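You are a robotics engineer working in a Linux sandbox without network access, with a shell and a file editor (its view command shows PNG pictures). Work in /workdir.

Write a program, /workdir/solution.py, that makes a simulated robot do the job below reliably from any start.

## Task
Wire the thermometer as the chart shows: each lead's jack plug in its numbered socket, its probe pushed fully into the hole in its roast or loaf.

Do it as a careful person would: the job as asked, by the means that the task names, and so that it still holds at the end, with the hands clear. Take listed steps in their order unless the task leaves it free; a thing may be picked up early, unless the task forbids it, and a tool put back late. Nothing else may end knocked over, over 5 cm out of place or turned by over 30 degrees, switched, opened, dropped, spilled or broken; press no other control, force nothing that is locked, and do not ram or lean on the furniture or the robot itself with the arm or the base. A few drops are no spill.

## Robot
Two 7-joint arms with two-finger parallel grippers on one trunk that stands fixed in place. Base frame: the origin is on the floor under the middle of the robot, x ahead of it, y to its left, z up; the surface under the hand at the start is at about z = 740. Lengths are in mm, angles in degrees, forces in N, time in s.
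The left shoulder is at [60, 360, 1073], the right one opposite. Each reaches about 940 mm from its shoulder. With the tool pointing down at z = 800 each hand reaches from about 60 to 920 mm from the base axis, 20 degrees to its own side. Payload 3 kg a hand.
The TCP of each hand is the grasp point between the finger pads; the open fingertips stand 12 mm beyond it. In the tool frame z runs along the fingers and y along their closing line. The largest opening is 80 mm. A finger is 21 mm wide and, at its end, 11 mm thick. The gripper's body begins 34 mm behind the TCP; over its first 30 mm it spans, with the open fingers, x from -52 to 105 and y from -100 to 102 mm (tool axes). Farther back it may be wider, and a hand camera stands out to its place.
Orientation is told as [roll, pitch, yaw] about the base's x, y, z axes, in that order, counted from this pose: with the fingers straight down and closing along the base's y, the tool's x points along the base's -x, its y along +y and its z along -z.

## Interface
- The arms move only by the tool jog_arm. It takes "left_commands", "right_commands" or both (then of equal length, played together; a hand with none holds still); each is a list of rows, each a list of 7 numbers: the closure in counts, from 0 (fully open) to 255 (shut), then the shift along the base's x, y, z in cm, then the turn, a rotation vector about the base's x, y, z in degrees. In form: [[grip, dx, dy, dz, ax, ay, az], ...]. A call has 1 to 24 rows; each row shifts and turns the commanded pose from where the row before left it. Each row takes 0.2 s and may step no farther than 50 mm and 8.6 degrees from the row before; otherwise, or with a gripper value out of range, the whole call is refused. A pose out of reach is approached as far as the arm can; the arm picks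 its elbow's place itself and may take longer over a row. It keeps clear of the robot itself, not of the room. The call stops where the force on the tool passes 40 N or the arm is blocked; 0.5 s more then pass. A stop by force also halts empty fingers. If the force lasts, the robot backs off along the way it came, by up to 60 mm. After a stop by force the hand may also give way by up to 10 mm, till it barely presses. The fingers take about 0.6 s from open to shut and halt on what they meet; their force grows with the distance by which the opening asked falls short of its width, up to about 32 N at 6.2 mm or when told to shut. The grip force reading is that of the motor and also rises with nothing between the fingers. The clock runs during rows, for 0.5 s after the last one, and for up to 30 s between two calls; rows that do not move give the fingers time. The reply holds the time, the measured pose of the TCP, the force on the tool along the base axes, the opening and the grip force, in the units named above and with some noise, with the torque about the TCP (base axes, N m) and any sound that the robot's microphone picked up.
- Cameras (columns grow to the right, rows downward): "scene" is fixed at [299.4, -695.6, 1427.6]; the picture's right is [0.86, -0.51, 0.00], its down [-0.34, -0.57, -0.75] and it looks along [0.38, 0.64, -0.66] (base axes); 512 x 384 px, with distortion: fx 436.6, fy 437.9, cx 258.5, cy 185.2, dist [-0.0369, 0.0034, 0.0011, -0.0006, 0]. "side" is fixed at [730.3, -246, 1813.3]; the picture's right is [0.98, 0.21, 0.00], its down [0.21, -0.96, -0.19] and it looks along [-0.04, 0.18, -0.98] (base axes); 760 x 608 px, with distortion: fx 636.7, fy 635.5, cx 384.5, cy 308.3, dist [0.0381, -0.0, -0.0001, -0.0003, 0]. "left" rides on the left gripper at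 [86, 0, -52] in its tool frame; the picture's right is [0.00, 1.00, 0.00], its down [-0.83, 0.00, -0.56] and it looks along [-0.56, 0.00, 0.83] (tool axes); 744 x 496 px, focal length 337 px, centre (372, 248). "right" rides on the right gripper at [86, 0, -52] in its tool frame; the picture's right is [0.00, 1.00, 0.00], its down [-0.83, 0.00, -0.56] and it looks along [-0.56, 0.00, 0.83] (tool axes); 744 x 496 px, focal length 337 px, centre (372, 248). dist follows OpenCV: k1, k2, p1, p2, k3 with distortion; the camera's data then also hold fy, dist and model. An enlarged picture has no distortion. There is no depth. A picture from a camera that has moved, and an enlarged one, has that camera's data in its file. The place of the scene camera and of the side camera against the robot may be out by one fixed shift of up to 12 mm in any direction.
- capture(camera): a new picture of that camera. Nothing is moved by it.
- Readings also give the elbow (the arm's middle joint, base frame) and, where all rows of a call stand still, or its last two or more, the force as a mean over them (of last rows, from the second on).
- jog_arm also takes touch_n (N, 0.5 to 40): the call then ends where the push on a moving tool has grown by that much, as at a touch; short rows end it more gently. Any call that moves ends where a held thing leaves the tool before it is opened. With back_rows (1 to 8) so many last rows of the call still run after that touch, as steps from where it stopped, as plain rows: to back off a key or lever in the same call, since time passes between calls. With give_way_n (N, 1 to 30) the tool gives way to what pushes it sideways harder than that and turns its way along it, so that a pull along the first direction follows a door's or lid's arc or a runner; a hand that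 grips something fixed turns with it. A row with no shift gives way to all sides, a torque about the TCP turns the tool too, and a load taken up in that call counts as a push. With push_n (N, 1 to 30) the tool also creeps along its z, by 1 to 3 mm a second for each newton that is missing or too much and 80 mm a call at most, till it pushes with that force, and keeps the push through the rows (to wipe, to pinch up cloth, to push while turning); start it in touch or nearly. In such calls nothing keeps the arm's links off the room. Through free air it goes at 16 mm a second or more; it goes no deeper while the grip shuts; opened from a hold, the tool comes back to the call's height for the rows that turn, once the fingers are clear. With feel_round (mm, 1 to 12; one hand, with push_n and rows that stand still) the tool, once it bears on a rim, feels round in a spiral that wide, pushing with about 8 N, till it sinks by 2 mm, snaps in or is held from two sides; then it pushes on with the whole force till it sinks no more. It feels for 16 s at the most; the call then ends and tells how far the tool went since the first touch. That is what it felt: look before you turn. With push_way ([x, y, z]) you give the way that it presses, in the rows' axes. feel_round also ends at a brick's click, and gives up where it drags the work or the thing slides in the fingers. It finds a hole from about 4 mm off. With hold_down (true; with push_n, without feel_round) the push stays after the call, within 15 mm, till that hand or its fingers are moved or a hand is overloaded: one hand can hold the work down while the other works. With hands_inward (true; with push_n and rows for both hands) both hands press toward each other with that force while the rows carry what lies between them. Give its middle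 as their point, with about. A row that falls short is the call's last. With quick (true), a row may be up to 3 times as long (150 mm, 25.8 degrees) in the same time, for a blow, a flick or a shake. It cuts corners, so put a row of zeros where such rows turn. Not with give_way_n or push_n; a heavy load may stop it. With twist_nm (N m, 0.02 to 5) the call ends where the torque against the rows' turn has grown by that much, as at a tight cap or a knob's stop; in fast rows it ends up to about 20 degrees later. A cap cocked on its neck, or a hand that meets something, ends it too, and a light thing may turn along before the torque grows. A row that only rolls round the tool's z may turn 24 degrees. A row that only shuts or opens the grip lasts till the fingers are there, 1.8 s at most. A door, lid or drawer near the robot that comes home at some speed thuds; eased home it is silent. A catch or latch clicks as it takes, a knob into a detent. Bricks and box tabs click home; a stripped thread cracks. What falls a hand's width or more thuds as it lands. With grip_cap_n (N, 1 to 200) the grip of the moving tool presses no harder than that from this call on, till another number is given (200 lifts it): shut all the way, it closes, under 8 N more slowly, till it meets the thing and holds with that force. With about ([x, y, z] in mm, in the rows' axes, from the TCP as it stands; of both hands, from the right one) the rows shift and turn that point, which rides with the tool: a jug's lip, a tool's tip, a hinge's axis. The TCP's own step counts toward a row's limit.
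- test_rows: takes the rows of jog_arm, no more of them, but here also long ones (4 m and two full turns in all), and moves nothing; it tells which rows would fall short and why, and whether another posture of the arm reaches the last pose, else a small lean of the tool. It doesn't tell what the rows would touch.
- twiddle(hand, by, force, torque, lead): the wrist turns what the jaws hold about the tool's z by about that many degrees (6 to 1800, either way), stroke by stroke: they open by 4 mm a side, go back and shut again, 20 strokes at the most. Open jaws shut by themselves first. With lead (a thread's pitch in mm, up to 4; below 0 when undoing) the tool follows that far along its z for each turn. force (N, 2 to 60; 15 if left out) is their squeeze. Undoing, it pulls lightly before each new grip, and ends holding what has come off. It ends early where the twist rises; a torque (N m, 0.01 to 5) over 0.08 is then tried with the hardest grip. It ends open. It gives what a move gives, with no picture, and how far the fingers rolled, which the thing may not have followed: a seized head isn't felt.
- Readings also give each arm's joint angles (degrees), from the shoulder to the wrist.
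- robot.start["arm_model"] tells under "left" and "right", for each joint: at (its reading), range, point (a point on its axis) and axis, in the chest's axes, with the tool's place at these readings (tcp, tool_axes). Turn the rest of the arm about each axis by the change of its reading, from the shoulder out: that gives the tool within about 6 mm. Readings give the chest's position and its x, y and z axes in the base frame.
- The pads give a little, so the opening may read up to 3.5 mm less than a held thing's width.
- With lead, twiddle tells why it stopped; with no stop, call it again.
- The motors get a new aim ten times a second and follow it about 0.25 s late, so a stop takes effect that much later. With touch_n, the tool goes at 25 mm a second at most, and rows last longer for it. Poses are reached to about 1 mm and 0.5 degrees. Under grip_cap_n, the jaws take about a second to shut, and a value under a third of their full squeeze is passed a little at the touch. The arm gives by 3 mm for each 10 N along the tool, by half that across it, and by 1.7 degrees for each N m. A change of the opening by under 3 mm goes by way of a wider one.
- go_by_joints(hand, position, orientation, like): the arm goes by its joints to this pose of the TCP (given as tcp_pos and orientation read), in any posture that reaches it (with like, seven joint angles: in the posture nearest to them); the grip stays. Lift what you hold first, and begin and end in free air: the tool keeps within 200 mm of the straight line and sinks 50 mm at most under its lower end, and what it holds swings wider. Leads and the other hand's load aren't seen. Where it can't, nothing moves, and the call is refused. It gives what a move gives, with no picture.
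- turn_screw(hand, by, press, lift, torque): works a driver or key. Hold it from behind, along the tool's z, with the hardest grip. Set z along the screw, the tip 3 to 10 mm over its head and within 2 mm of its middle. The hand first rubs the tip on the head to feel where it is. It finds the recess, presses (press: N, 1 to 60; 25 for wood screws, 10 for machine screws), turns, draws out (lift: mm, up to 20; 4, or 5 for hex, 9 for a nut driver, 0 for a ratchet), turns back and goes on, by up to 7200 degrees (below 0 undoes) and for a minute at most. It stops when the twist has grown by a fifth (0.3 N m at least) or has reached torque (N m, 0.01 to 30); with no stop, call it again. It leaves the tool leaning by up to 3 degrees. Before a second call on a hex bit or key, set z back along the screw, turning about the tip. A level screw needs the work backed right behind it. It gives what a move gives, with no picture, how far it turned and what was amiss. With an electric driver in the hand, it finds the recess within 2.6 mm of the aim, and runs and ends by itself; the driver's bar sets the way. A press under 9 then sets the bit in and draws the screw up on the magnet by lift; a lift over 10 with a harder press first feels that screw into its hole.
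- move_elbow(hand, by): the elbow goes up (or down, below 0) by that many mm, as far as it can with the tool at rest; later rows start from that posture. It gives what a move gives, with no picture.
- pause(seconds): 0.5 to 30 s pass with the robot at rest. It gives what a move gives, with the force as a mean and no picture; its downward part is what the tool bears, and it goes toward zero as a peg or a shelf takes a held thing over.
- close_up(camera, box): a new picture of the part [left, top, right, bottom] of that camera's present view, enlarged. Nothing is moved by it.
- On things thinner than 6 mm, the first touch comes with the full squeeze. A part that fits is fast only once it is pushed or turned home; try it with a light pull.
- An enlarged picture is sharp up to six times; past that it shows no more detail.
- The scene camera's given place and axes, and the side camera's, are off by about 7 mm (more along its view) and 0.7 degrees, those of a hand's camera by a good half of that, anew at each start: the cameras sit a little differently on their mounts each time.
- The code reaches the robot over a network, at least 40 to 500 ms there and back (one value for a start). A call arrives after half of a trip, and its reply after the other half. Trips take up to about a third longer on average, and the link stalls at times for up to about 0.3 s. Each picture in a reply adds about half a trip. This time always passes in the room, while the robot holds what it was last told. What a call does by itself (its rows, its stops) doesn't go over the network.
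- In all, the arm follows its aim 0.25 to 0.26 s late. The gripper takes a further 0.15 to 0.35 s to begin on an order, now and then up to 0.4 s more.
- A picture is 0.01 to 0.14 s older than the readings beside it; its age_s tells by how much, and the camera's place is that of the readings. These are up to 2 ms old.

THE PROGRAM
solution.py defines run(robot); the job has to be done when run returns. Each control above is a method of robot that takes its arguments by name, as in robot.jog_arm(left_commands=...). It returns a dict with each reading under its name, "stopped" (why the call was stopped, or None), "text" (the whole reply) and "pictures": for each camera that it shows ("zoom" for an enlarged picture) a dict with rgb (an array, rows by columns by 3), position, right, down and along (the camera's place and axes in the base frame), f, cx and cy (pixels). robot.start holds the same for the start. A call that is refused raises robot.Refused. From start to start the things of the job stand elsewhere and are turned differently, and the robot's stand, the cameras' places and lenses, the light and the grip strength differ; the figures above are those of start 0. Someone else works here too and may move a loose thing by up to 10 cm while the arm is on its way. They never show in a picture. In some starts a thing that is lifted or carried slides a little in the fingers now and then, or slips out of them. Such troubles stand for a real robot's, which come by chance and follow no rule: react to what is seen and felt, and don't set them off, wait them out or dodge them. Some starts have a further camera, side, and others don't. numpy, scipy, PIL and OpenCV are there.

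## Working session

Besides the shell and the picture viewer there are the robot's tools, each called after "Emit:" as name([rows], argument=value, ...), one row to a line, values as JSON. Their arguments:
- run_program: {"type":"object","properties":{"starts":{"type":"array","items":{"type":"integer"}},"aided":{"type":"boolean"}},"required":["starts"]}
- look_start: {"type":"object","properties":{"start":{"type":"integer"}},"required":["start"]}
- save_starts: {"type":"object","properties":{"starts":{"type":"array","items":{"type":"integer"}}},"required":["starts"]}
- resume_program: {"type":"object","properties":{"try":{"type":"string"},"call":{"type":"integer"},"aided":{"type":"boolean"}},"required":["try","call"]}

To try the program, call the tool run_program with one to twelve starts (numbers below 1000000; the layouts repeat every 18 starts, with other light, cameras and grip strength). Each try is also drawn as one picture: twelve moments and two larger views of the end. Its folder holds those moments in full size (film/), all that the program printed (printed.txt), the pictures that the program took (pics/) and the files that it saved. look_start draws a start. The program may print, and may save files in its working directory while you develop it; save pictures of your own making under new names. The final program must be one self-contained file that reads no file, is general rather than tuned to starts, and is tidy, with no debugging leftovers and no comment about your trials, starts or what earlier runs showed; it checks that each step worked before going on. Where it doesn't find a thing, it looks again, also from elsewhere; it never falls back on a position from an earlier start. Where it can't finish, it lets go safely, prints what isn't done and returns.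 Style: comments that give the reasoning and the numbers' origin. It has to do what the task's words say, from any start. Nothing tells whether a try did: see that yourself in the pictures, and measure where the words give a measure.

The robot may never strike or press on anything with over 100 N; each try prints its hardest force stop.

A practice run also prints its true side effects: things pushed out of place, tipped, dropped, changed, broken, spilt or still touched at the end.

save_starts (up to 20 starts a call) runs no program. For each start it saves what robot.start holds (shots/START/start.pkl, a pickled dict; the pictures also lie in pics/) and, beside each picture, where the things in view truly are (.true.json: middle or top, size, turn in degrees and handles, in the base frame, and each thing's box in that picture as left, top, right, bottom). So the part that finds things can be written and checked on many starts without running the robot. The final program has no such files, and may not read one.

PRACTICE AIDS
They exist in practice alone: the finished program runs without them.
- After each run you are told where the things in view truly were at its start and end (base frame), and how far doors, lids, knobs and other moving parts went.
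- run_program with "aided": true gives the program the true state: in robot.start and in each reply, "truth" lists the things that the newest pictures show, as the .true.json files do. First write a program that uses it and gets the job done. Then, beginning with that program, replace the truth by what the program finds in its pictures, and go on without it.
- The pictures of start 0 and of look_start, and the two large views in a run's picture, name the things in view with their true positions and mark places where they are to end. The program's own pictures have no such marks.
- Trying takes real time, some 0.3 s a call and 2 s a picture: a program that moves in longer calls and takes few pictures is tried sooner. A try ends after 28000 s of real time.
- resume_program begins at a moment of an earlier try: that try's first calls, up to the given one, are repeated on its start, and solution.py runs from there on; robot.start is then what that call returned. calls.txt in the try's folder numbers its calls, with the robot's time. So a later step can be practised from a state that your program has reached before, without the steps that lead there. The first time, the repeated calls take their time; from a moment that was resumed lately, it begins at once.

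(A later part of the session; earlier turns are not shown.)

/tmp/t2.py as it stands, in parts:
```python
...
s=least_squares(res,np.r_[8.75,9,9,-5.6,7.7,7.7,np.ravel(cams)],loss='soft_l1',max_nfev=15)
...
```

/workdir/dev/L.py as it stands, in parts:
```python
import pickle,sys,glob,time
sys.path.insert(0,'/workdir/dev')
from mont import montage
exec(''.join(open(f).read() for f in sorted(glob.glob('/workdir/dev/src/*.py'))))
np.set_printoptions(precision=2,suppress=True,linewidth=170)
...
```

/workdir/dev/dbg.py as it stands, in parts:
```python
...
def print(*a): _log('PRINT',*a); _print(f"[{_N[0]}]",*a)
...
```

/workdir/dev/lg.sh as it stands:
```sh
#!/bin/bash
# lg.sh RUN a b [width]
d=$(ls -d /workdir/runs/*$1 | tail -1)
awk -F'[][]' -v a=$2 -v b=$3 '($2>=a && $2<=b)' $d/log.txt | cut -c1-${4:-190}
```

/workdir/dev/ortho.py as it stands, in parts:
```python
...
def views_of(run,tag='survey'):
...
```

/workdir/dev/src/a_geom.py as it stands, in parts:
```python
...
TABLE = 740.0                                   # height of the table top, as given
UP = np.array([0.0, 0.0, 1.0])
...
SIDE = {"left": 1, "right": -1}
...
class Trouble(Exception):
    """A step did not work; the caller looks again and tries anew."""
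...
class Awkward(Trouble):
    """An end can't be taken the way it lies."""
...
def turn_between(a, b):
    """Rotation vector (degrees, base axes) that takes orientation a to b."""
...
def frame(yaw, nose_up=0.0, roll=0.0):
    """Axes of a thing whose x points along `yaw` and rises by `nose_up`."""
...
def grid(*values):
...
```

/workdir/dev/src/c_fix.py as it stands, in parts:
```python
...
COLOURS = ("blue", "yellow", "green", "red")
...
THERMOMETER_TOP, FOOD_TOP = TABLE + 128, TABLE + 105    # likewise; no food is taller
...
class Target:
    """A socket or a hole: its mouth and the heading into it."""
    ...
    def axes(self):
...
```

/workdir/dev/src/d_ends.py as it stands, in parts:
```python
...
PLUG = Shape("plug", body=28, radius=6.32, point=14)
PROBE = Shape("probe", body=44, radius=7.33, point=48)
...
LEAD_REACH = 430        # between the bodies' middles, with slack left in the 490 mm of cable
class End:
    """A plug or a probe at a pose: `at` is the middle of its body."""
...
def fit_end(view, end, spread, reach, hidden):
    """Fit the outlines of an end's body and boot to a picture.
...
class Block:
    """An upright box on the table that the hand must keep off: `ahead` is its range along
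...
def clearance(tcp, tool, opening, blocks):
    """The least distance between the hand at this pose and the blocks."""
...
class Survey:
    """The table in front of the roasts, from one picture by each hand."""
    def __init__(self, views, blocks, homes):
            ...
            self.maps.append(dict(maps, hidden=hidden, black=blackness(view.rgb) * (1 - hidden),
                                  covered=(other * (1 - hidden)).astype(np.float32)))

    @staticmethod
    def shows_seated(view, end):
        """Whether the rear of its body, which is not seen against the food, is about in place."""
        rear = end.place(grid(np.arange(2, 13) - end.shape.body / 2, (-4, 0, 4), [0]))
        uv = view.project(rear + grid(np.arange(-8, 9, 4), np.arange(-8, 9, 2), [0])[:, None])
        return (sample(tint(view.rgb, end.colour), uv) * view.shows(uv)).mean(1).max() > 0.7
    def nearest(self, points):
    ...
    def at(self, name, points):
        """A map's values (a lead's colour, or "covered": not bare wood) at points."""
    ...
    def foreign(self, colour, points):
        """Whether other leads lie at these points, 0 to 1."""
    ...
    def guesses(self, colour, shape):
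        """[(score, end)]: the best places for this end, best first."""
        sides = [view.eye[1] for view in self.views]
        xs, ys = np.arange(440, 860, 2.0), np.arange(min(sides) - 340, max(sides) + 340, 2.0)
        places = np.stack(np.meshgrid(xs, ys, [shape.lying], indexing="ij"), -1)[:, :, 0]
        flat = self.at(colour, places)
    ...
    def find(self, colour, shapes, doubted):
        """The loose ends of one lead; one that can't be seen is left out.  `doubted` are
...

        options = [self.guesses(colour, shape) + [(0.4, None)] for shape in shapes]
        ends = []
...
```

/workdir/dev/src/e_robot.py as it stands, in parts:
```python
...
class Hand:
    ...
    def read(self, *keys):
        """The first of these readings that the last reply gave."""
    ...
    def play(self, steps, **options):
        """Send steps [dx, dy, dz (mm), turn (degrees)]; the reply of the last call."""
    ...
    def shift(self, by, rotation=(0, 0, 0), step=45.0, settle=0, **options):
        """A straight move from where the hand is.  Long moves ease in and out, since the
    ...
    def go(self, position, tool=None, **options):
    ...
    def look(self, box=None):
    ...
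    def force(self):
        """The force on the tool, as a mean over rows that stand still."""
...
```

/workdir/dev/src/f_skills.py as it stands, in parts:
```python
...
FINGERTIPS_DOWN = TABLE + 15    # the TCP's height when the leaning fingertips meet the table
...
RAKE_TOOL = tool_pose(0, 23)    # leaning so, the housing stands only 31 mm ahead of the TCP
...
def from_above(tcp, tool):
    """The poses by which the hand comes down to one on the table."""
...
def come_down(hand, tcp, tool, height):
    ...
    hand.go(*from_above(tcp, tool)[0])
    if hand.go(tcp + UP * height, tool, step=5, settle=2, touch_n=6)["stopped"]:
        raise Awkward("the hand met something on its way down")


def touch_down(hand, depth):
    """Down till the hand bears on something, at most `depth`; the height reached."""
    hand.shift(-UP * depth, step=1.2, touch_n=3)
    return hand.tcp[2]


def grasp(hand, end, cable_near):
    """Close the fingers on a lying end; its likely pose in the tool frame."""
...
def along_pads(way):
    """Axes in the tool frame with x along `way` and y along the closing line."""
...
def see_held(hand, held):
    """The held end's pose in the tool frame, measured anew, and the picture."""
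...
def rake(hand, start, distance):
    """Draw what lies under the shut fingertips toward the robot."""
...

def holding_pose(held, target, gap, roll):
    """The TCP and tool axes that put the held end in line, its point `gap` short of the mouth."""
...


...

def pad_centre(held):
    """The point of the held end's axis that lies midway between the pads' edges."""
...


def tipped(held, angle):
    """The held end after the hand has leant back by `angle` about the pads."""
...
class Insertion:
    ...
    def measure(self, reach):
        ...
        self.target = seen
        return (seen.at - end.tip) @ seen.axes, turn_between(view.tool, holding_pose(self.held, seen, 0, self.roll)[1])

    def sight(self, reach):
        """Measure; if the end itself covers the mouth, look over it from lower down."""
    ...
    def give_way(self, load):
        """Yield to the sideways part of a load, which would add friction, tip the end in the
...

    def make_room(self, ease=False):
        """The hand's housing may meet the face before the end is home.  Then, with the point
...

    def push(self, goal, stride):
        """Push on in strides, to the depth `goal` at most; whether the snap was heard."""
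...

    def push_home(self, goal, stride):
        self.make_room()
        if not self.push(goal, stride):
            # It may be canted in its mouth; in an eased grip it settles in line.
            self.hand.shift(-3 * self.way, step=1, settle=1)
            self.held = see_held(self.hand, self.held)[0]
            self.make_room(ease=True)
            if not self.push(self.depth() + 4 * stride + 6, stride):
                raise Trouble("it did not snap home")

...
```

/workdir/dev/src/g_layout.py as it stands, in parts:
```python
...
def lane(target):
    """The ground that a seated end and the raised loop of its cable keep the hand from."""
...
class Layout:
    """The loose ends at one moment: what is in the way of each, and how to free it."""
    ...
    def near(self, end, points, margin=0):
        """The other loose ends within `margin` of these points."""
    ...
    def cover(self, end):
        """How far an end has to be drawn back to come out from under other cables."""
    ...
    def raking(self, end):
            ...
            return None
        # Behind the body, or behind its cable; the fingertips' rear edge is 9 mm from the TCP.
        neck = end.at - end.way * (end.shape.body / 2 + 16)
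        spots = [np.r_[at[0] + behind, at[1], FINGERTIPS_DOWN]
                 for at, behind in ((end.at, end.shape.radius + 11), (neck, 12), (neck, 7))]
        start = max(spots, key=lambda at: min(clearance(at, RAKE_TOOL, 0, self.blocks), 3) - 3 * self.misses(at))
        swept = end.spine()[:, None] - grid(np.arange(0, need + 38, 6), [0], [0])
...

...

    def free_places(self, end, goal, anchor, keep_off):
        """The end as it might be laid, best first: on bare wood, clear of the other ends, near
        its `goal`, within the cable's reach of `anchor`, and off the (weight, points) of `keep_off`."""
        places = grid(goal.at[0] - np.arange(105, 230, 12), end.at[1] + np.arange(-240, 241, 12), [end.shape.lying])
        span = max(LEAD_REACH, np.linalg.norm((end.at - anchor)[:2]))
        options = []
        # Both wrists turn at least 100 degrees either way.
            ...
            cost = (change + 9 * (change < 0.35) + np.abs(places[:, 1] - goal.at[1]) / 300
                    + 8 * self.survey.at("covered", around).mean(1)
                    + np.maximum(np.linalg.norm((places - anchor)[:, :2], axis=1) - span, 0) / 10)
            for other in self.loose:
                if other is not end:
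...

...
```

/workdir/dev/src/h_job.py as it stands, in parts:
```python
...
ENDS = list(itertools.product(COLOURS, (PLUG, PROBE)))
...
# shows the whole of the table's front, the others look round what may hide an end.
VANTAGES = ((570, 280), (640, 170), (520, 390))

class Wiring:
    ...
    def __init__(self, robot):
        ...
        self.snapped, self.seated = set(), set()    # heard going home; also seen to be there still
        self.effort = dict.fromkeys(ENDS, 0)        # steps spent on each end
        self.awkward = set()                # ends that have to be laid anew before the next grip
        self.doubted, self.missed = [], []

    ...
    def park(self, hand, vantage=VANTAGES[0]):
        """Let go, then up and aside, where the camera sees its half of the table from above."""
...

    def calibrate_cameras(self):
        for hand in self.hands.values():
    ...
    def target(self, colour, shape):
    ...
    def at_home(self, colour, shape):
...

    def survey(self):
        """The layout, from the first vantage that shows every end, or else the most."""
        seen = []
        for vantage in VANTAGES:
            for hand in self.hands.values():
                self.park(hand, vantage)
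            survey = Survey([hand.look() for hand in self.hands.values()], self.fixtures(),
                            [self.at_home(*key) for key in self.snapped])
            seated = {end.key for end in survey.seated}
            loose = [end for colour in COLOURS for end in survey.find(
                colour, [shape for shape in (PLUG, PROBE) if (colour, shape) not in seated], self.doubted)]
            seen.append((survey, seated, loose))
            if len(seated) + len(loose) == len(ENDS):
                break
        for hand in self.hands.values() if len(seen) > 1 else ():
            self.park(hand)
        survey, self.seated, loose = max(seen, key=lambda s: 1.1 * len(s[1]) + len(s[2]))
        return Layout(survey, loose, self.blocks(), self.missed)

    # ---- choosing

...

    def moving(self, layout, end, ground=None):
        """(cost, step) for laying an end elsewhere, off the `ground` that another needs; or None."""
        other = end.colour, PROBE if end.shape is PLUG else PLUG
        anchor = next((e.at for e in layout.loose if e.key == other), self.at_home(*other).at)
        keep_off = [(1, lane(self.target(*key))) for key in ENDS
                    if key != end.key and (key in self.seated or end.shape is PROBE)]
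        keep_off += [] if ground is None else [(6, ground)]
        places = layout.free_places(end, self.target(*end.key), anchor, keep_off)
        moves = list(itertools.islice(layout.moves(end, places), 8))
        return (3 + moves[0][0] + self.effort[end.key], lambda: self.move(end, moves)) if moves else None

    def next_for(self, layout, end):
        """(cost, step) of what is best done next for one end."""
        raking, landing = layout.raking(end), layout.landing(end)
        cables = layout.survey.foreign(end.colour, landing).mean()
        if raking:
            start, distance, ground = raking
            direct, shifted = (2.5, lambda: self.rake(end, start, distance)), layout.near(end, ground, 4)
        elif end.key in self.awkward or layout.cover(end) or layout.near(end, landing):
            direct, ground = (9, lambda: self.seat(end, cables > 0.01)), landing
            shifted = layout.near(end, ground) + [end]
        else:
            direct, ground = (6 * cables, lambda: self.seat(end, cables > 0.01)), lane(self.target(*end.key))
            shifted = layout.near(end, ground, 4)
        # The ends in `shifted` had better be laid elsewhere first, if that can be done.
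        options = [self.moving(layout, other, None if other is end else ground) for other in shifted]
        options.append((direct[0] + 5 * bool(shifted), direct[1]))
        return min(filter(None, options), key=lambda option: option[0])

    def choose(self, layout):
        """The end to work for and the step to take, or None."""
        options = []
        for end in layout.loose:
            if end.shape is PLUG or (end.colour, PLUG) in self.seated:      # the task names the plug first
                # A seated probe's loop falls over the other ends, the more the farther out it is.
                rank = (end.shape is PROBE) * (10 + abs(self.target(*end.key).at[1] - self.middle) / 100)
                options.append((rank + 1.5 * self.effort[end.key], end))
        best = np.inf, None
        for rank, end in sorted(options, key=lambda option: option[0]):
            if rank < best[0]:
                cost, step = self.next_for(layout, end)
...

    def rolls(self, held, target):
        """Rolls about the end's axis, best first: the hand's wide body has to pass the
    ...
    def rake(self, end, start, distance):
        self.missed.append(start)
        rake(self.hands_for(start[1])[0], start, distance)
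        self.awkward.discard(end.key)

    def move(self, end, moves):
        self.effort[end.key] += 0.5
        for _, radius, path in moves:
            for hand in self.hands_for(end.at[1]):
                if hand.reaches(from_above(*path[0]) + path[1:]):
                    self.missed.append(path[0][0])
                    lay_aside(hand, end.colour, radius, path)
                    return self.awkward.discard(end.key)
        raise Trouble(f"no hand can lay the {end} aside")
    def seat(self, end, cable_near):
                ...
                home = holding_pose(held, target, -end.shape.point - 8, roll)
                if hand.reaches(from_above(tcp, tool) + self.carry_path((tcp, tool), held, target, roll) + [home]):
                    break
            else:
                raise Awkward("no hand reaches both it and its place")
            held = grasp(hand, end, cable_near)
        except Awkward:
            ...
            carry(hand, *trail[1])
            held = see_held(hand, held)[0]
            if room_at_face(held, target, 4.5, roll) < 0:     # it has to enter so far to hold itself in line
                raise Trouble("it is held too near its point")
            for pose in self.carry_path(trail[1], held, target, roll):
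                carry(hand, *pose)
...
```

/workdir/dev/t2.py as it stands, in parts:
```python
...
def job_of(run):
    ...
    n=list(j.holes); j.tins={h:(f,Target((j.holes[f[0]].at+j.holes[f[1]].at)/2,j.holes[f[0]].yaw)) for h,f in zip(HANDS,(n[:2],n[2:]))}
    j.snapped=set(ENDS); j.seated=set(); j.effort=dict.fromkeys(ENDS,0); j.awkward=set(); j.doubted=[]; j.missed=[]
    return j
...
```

```bash
cd /workdir && cat > dev/t3.py <<'EOF'
"""scores and fit qualities of all guesses on saved survey pictures"""
from t2 import *
import multiprocessing as mp
def one(a):
    run,i=a; V=views_of(run); j=job_of(run); views=V[i]
    sv=Survey(views,j.fixtures(),[j.at_home(*k) for k in j.snapped]); seated={e.key for e in sv.seated}; out=[]
    for c in COLOURS:
        for sh in (PLUG,PROBE):
            if (c,sh) in seated: continue
            g=[]
            for sc,e in sv.guesses(c,sh):
                k=sv.nearest(e.at); f,q=fit_end(sv.views[k],e,(3,3,1,5,3),1,sv.maps[k]['hidden'])
                g.append(f"({e.at[0]:.0f},{e.at[1]:.0f} {sc:.2f} q{q:.2f})")
            out.append(f"{c[0]}{sh.name[1]}"+''.join(g))
    return f"{run[-1]}#{i} [{len(seated)}] "+' '.join(out)
if __name__=='__main__':
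    a=sys.argv[1:]; jobs=[(r,int(i)) for r,s in zip(a[::2],a[1::2]) for i in s.split(',')]
    for l in mp.Pool(4).map(one,jobs): print(l)
EOF
nproc; python3 dev/t3.py 025_start1 0,11,15,16,17,18,19,26,27,28 025_start4 0,6,9,12 023_start2 6,9 023_start5 6,20
```

```text
2
1#0 [0] bl(642,197 1.50 q0.99)(666,-325 1.03 q0.75)(664,-351 0.42 q0.35) br(664,-333 1.46 q0.97)(644,203 0.82 q0.64) yl(532,-203 1.42 q0.95)(552,329 0.96 q0.54)(698,585 0.84 q0.50) yr(550,339 1.50 q0.96)(532,-197 0.75 q0.57)(696,571 0.73 q0.44) gl(714,-183 1.43 q0.97)(666,349 1.10 q0.84)(764,-617 0.59 q0.33) gr(666,357 1.50 q0.93)(714,-187 0.82 q0.62)(762,-615 0.48 q0.23) rl(708,315 1.50 q0.95)(614,-225 0.92 q0.68)(700,279 0.71 q0.43) rr(616,-215 1.40 q0.95)(710,321 0.93 q0.63)
1#11 [3] br(658,-327 1.47 q0.99) yr(544,351 1.50 q0.98)(696,573 0.84 q0.43)(528,303 0.66 q0.19) gl(630,-171 1.50 q0.88)(594,273 1.06 q0.82)(764,-617 0.59 q0.30) gr(590,283 1.50 q0.97)(622,-171 0.83 q0.62)(764,-617 0.49 q0.29) rr(642,-1 0.59 q0.52)
1#15 [4] br(658,-326 1.50 q0.99) gl(624,-170 1.50 q0.94)(590,276 1.05 q0.82)(768,-616 0.37 q0.34) gr(590,284 1.50 q0.98)(616,-172 0.83 q0.61)(768,-616 0.33 q0.57) rr(626,-2 0.45 q0.48)(694,-26 0.32 q0.36)
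1#16 [4] br(656,-324 1.50 q0.99) gl(622,-168 1.50 q0.98)(594,274 1.05 q0.69)(790,-506 0.89 q0.55) gr(590,282 1.50 q0.96)(614,-170 0.81 q0.62)(790,-504 0.63 q0.56) rr(624,-14 0.64 q0.39)
1#17 [5] gl(624,-168 1.12 q0.78)(594,274 1.05 q0.81)(764,-614 0.60 q0.34) gr(590,284 1.50 q0.96)(766,-616 0.51 q0.55)(618,-170 0.46 q0.48) rr
1#18 [5] gl(624,-169 1.49 q0.92)(590,277 1.05 q0.72)(794,-505 0.87 q0.52) gr(590,285 1.50 q0.96)(616,-169 0.82 q0.56)(796,-507 0.66 q0.70) rr
1#19 [5] gl(592,276 1.09 q0.83)(758,-722 0.69 q0.33)(620,-170 0.46 q0.75) gr(590,282 1.49 q0.98)(752,-714 0.59 q0.60)(618,-172 0.31 q0.50) rr(632,710 0.51 q0.20)(588,726 0.47 q0.42)(696,-8 0.46 q0.32)
1#26 [5] gl(578,-163 1.17 q0.78)(594,277 1.08 q0.82)(766,-617 0.49 q0.41) gr(590,285 1.50 q0.97)(764,-617 0.53 q0.61)(568,-165 0.49 q0.50) rr
1#27 [5] gl(576,-166 1.38 q0.81)(590,280 1.09 q0.76)(790,-508 0.89 q0.47) gr(592,284 1.50 q0.91)(568,-168 0.71 q0.75)(790,-510 0.70 q0.56) rr
1#28 [5] gl(596,273 1.06 q0.82)(758,-723 0.68 q0.21)(576,-161 0.64 q0.35) gr(592,285 1.50 q0.98)(754,-719 0.57 q0.56)(594,259 0.33 q0.39) rr(592,721 0.55 q0.35)(634,711 0.49 q0.16)(674,-9 0.43 q0.44)
4#0 [0] bl(634,296 1.49 q0.95)(680,-238 1.09 q0.67)(682,-264 0.34 q0.28) br(682,-246 1.48 q0.99)(632,300 0.81 q0.62) yl(550,-80 1.46 q0.90)(602,450 0.99 q0.56)(696,682 0.92 q0.51) yr(602,460 1.44 q0.97)(550,-76 0.88 q0.55)(696,676 0.85 q0.53) gl(664,-136 1.49 q0.97)(650,398 1.10 q0.81)(766,-508 0.70 q0.40) gr(648,406 1.49 q0.98)(664,-144 0.81 q0.63)(768,-510 0.48 q0.60) rl(706,438 1.49 q0.97)(610,-84 0.98 q0.77)(626,138 0.48 q0.33) rr(608,-92 1.45 q0.95)(708,442 0.85 q0.64)
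4#6 [3] br(678,-250 1.50 q0.99) yr(604,478 1.43 q0.96)(696,670 0.79 q0.46)(694,732 0.78 q0.59) gr(636,396 1.50 q0.98)(768,-512 0.51 q0.62) rl(644,442 1.50 q0.94)(532,-62 0.89 q0.58)(630,166 0.55 q0.36) rr(536,-70 1.44 q0.95)(646,450 0.82 q0.61)(630,168 0.40 q0.41)
4#9 [5] br(678,-251 1.50 q0.99) gr(528,401 1.50 q0.99)(768,-511 0.44 q0.58) rr(542,-69 1.43 q0.94)
4#12 [5] br(614,-258 1.50 q0.98) gr(770,-510 0.49 q0.61) rr(558,-160 1.50 q0.97)
2#6 [5] gl(706,-141 1.24 q0.79)(696,393 1.11 q0.51)(696,419 0.58 q0.70) gr(698,403 1.50 q0.93)(704,-143 0.60 q0.51) rr(688,-367 1.50 q0.95)(672,-313 0.40 q0.27)(722,19 0.39 q0.39)
2#9 [5] gl(706,-142 1.15 q0.76)(696,394 1.10 q0.53)(764,-564 0.55 q0.38) gr(696,402 1.50 q0.96)(704,-146 0.61 q0.47)(762,-562 0.48 q0.67) rr(686,-364 1.46 q0.95)(726,12 0.41 q0.30)(664,10 0.35 q0.35)
5#6 [4] br(604,-234 1.42 q0.98) gl(620,-208 1.22 q0.78)(662,322 1.05 q0.63)(762,-606 0.58 q0.40) gr(662,330 1.50 q0.96)(620,-216 0.57 q0.51)(762,-606 0.52 q0.62) rr(634,-354 1.50 q0.99)(600,-186 0.42 q0.40)(716,-4 0.33 q0.37)
5#20 [5] br(600,-237 1.50 q0.98) gl(624,-211 1.47 q0.89)(662,321 1.05 q0.72)(762,-611 0.51 q0.43) gr(664,329 1.50 q0.93)(622,-221 0.70 q0.57)(762,-611 0.44 q0.67)
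```

```bash
cd /workdir && dev/lg.sh 025_start1 203 203 170 && python3 - <<'EOF'
def sub(p,*pairs):
    p='/workdir/dev/src/'+p; s=open(p).read()
    for a,b in pairs:
        assert s.count(a)==1,(p,a,s.count(a)); s=s.replace(a,b)
    open(p,'w').write(s)
import inspect
open('/workdir/dev/sub.py','w').write('''def sub(p,*pairs):
    p='/workdir/dev/src/'+p; s=open(p).read()
    for a,b in pairs:
        assert s.count(a)==1,(p,a,s.count(a)); s=s.replace(a,b)
    open(p,'w').write(s)
def between(p,a,b,new):
    p='/workdir/dev/src/'+p; s=open(p).read(); assert s.count(a)==1,(a,s.count(a)); i=s.index(a); j=s.index(b,i) if b else len(s)
    open(p,'w').write(s[:i]+new+s[j:])
''')
import sys; sys.path.insert(0,'/workdir/dev')
from sub import *
sub('f_skills.py',
('''    if hand.go(tcp + UP * height, tool, step=5, settle=2, touch_n=6)["stopped"]:
        raise Awkward("the hand met something on its way down")
''','''    # A mere jolt can stop it once.
    if all(hand.go(tcp + UP * height, tool, step=5, settle=2, touch_n=6)["stopped"] for _ in range(2)):
        raise Awkward("the hand met something on its way down")
'''),
("hand.shift(-UP * depth, step=1.2, touch_n=3)","hand.shift(-UP * depth, step=1, touch_n=3)"))
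between('f_skills.py','def holding_pose','def pad_centre','''def holding_pose(held, target, gap, roll, nose_up=0):
    """The TCP and tool axes that put the held end in line, its point `gap` short of the mouth."""
    tool = frame(target.yaw, nose_up, roll) @ along_pads(held.way).T
    return target.at - target.axes[:, 0] * gap - tool @ held.tip, tool


def room_at_face(held, target, inside, roll, nose_up=0):
    """What is left between the hand and the face when the point is `inside` the mouth."""
    face = Block("face", target, (0, 50), 60, THERMOMETER_TOP if held.shape is PLUG else FOOD_TOP)
    return clearance(*holding_pose(held, target, -inside, roll, nose_up), 2 * held.shape.radius, [face])


def entry_tilt(held, target, roll):
    """The drag of its cable may tip an end in the fingers.  It is then offered nose up by as
    much as lets the point well in before the hand's housing meets the face."""
    inside = 0.4 * held.shape.point
    tilt = next((a for a in range(13) if room_at_face(held, target, inside, roll, a) > 0), None)
    if tilt is None:
        raise Trouble("it has slid or tipped too far in the fingers")
    return tilt


''')
sub('f_skills.py',
('''        return (seen.at - end.tip) @ seen.axes, turn_between(view.tool, holding_pose(self.held, seen, 0, self.roll)[1])
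''','''        tool = holding_pose(self.held, seen, 0, self.roll, entry_tilt(self.held, seen, self.roll))[1]
        return (seen.at - end.tip) @ seen.axes, turn_between(view.tool, tool)
'''))
between('f_skills.py','    def make_room','    def push(','''    def straighten(self, anyway=False):
        """With the point held by the mouth, ease the grip and move the hand so that the end
        lies level and the hand leans back far enough to push it home before its housing
        meets the face.  Repeated until a picture shows that this is so."""
        hand = self.hand
        for room in (5, 2, 2):
            self.held = see_held(hand, self.held)[0]
            angle = next((a for a in range(0, 35, 2) if room_at_face(
                tipped(self.held, a), self.target, self.held.shape.point, self.roll) > room), None)
            if angle is None:
                raise Trouble("it is held too near its point")
            if angle == 0 and abs(self.end().nose_up) < 2.5 and not anyway:
                return
            for _ in range(3):
                if not self.give_way(hand.force() - self.rest):
                    break
            goal, anyway = tipped(self.held, angle), False
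            tool = holding_pose(goal, self.target, 0, self.roll)[1]
            back = max(0, (self.end().tip - self.target.at) @ self.way) / 2     # the middle of what is inside stays
            position = hand.tcp + hand.tool @ (self.held.tip - back * self.held.way) - tool @ (goal.tip - back * goal.way)
            try:
                hand.play([np.zeros(6)] * 4, grip_cap_n=2)
                hand.go(position, tool, step=3, settle=2)
            finally:
                hand.play([np.zeros(6)] * 4, grip_cap_n=200)
            self.held = goal

''')
sub('f_skills.py',
('''        self.make_room()
        if not self.push(goal, stride):''','''        self.straighten()
        if not self.push(goal, stride):'''),
('''            self.held = see_held(self.hand, self.held)[0]
            self.make_room(ease=True)
''','''            self.straighten(anyway=True)
'''))
sub('d_ends.py',
('''        sides = [view.eye[1] for view in self.views]
        xs, ys = np.arange(440, 860, 2.0), np.arange(min(sides) - 340, max(sides) + 340, 2.0)
''','''        xs, ys = np.arange(self.edge - 20, 860, 2.0), self.middle + np.arange(-490, 490, 2.0)
'''),
('''                                  covered=(other * (1 - hidden)).astype(np.float32)))
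''','''                                  covered=(other * (1 - hidden)).astype(np.float32)))
        # The table's front edge: coming from the robot, where the wood begins.
        self.middle = np.mean([view.eye[1] for view in views])
        xs = np.arange(420, 640, 2.0)
        covered = self.at("covered", grid(xs, self.middle + np.arange(-350, 350, 10), [TABLE]))
        self.edge = xs[(covered.reshape(len(xs), -1).mean(1) < 0.5).argmax()]
'''),
('''        options = [self.guesses(colour, shape) + [(0.4, None)] for shape in shapes]''',
'''        # An end in full view scores about 1.4, a half hidden one 1; a raised cable up to 0.6.
        options = [self.guesses(colour, shape) + [(0.7, None)] for shape in shapes]'''))
sub('g_layout.py',
('''        # Behind the body, or behind its cable; the fingertips' rear edge is 9 mm from the TCP.
        neck = end.at - end.way * (end.shape.body / 2 + 16)
        spots = [np.r_[at[0] + behind, at[1], FINGERTIPS_DOWN]
                 for at, behind in ((end.at, end.shape.radius + 11), (neck, 12), (neck, 7))]
''','''        # Drawn by its neck it keeps its heading; drawn by its body it turns toward the robot,
        # where the wrists can't follow.  The fingertips' rear edge is 9 mm from the TCP.
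        neck = end.at - end.way * (end.shape.body / 2 + 16)
        spots = [np.r_[at[0] + behind, at[1], FINGERTIPS_DOWN]
                 for at, behind in ((neck, 12), (neck, 7), (end.at, end.shape.radius + 11))]
'''),
('''    def free_places(self, end, goal, anchor, keep_off):
        """The end as it might be laid, best first: on bare wood, clear of the other ends, near
        its `goal`, within the cable's reach of `anchor`, and off the (weight, points) of `keep_off`."""
''','''    def free_places(self, end, goal, anchor, keep_off):
        """The end as it might be laid, best first: on bare wood away from the table's edge, clear
        of the other ends, near its `goal`, within the cable's reach of the lead's other end
        `anchor` (a loose one would merely follow), and off the (weight, points) of `keep_off`."""
'''),
('''        span = max(LEAD_REACH, np.linalg.norm((end.at - anchor)[:2]))
''','''        span = max(LEAD_REACH, np.linalg.norm((end.at - anchor.at)[:2]))
        stretch = np.maximum(np.linalg.norm((places - anchor.at)[:, :2], axis=1) - span, 0)
'''),
('''                    + 8 * self.survey.at("covered", around).mean(1)
                    + np.maximum(np.linalg.norm((places - anchor)[:, :2], axis=1) - span, 0) / 10)
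''','''                    + 8 * self.survey.at("covered", around).mean(1) + stretch / (100 if anchor in self.loose else 5)
                    + np.maximum(self.survey.edge + 85 - places[:, 0], 0) / 10)
'''))
sub('h_job.py',
("VANTAGES = ((570, 280), (640, 170), (520, 390))","VANTAGES = ((570, 280), (560, 160), (540, 400))"),
('''    def calibrate_cameras(self):''','''    def make_way(self, hand, poses):
        """The idle hand keeps 230 mm aside of the other's path: each is 204 mm wide."""
        idle = next(other for other in self.hands.values() if other is not hand)
        aside = 230 + max((position[1] - self.middle) * SIDE[idle.name] for position, _ in poses)
        if aside > VANTAGES[0][1] + 30:
            self.park(idle, (VANTAGES[0][0] - 60, aside + 100))

    def calibrate_cameras(self):'''))
between('h_job.py','    def survey(self):','    # ---- choosing','''    def survey(self):
        """The layout, from the first vantage that shows every end, or else the most."""
        seen, self.seated = [], set()
        for vantage in VANTAGES:
            for hand in self.hands.values():
                self.park(hand, vantage)
            survey = Survey([hand.look() for hand in self.hands.values()], self.fixtures(),
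                            [self.at_home(*key) for key in self.snapped])
            self.seated |= {end.key for end in survey.seated}
            seen.append((survey, [end for colour in COLOURS for end in survey.find(
                colour, [shape for shape in (PLUG, PROBE) if (colour, shape) not in self.seated], self.doubted)]))
            survey, loose = max(((survey, [end for end in ends if end.key not in self.seated]) for survey, ends in seen),
                                key=lambda sight: len(sight[1]))
            if len(self.seated) + len(loose) == len(ENDS):
                break
        for hand in self.hands.values() if len(seen) > 1 else ():
            self.park(hand)
        return Layout(survey, loose, self.blocks(), self.missed)

''')
between('h_job.py','    def moving(self','    def rolls(','''    def moving(self, layout, end, ground=None):
        """(cost, step) for laying an end elsewhere, off the `ground` that another needs; or None."""
        other = end.colour, PROBE if end.shape is PLUG else PLUG
        anchor = next((e for e in layout.loose if e.key == other), self.at_home(*other))
        keep_off = [(1, lane(self.target(*key))) for key in ENDS
                    if key != end.key and (key in self.seated or end.shape is PROBE)]
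        keep_off += [] if ground is None else [(8, ground)]
        places = layout.free_places(end, self.target(*end.key), anchor, keep_off)
        moves = list(itertools.islice(layout.moves(end, places), 8))
        return (3 + moves[0][0] + self.relaid[end.key], lambda: self.move(end, moves)) if moves else None

    def next_for(self, layout, end):
        """(cost, step) of what is best done next for one end."""
        raking, landing = layout.raking(end), layout.landing(end)
        cables = layout.survey.foreign(end.colour, landing).mean()
        direct, ground = (6 * cables, lambda: self.seat(end, cables > 0.01)), lane(self.target(*end.key))
        awkward = end.key in self.awkward or abs(end.yaw) > 125     # beyond that the wrists can't turn
        if raking:
            start, distance, ground = raking
            direct = 2.5, lambda: self.rake(end, start, distance)
        elif layout.near(end, landing):
            ground, awkward = landing, True
        elif layout.cover(end):
            awkward = True
        # These had better be laid elsewhere first, if that can be done.
        options = [self.moving(layout, other, ground) for other in layout.near(end, ground, 4)]
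        options += [self.moving(layout, end)] if awkward else []
        options.append((direct[0] + 6 * bool(options) + 6 * awkward, direct[1]))
        return min(filter(None, options), key=lambda option: option[0])

    def choose(self, layout):
        """The end to work for and the step to take, or None."""
        options, best = [], (np.inf, None)
        for end in layout.loose:
            # Near the table's edge, a push of its own or another cable could send it over.
            at_risk = end.at[0] < layout.survey.edge + 40
            if end.shape is PLUG or (end.colour, PLUG) in self.seated:      # the task names the plug first
                # A seated probe's loop falls over the other ends, the more the farther out it is.
                rank = (end.shape is PROBE) * (25 + abs(self.target(*end.key).at[1] - self.middle) / 100)
                options.append((rank + 1.5 * self.effort[end.key] - 3 * at_risk, end))
            if at_risk and end.shape is PROBE and any(other.shape is PLUG for other in layout.loose):
                cost, step = self.moving(layout, end) or (np.inf, None)
                best = min(best, (cost - 5, (end, step)), key=lambda option: option[0])
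        for rank, end in sorted(options, key=lambda option: option[0]):
            if rank < best[0]:
                cost, step = self.next_for(layout, end)
                best = min(best, (rank + cost, (end, step)), key=lambda option: option[0])
        return best[1]

''')
sub('h_job.py',
('''        self.effort = dict.fromkeys(ENDS, 0)        # steps spent on each end
''','''        self.effort = dict.fromkeys(ENDS, 0)        # what has been spent on each end so far
        self.relaid = dict.fromkeys(ENDS, 0)        # how often each has been laid elsewhere
'''),
('''        rake(self.hands_for(start[1])[0], start, distance)
''','''        hand = self.hands_for(start[1])[0]
        self.make_way(hand, [(start, RAKE_TOOL)])
        rake(hand, start, distance)
'''),
("        self.effort[end.key] += 0.5\n","        self.relaid[end.key] += 1\n"),
('''                    self.missed.append(path[0][0])
''','''                    self.missed.append(path[0][0])
                    self.make_way(hand, path)
'''),
('''                if hand.reaches(from_above(tcp, tool) + self.carry_path((tcp, tool), held, target, roll) + [home]):
                    break
''','''                path = from_above(tcp, tool) + self.carry_path((tcp, tool), held, target, roll) + [home]
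                if hand.reaches(path):
                    break
'''),
('''            held = grasp(hand, end, cable_near)''','''            self.make_way(hand, path)
            held = grasp(hand, end, cable_near)'''),
('''            if room_at_face(held, target, 4.5, roll) < 0:     # it has to enter so far to hold itself in line
                raise Trouble("it is held too near its point")
''',''),
('''            held = see_held(hand, held)[0]
''','''            held = see_held(hand, held)[0]
            entry_tilt(held, target, roll)
'''))
EOF
sed -i 's/j.effort=dict.fromkeys(ENDS,0);/j.effort=dict.fromkeys(ENDS,0); j.relaid=dict.fromkeys(ENDS,0);/' dev/t2.py
cat > dev/t4.py <<'EOF'
from L import *
for lean,at in ((18.1,[-7.5,0,13]),(25,[-7,0,13.3]),(23.3,[-6.5,0,13])):
    w=np.array([-np.cos(np.radians(lean)),0,np.sin(np.radians(lean))]); h=End('green',PLUG,at,along_pads(w)); t=Target([740,0,787],0)
    print(lean,room_at_face(h,t,0,0),entry_tilt(h,t,0))
EOF
python3 dev/t4.py; python3 dev/t2.py 025_start1 2,5,7,9,11,14 025_start4 2,4,5,6 025_start5 3,4
```

```text
[203] fit green plug [709.9 -19.3 787.4] yaw 7.1 up 0.2 q 0.94 tool [-4.2 -0.1 14.6] lean 18.1 err [1 0.9 -0.6] 90
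[203] circ [741.4 -15.2 787.5] yaw 6.7 q 0.98 n 58
[203] off [3.7 0.2 -0 ] twist [-0.3 0.1 -0.4]
18.1 3.2460249953322773 2
25 11.401640349315244 0
23.3 8.693105606869949 0
1#2 2+6 for yellow probe: move yellow probe cost 0.0 r 7.33 1.7 0.5
1#5 2+6 for yellow probe: move yellow probe cost 0.0 r 7.33 1.7 0.8
1#7 2+6 for yellow probe: move yellow probe cost 0.0 r 7.33 1.3 0.7
1#9 2+6 for yellow probe: move yellow probe cost 0.0 r 7.33 1.2 0.8
1#11 3+4 for yellow probe: move yellow probe cost 0.0 r 7.33 0.9 0.4
1#14 4+3 for green plug: move green plug cost 1.5 r 6.32 0.8 0.3
4#2 2+6 for green plug: move red probe cost 0.0 r 7.33 1.5 0.9
4#4 2+6 for red probe: move red probe cost 0.0 r 7.33 1.3 0.4
4#5 3+5 for red probe: move red probe cost 0.0 r 7.33 1.2 0.4
4#6 3+5 for red probe: move red probe cost 0.0 r 7.33 1.1 0.3
5#3 3+5 for green plug: move blue probe cost 1.0 r 1.9 1.1 0.4
5#4 3+5 for blue probe: move blue probe cost 0.0 r 7.33 1.0 0.3
```

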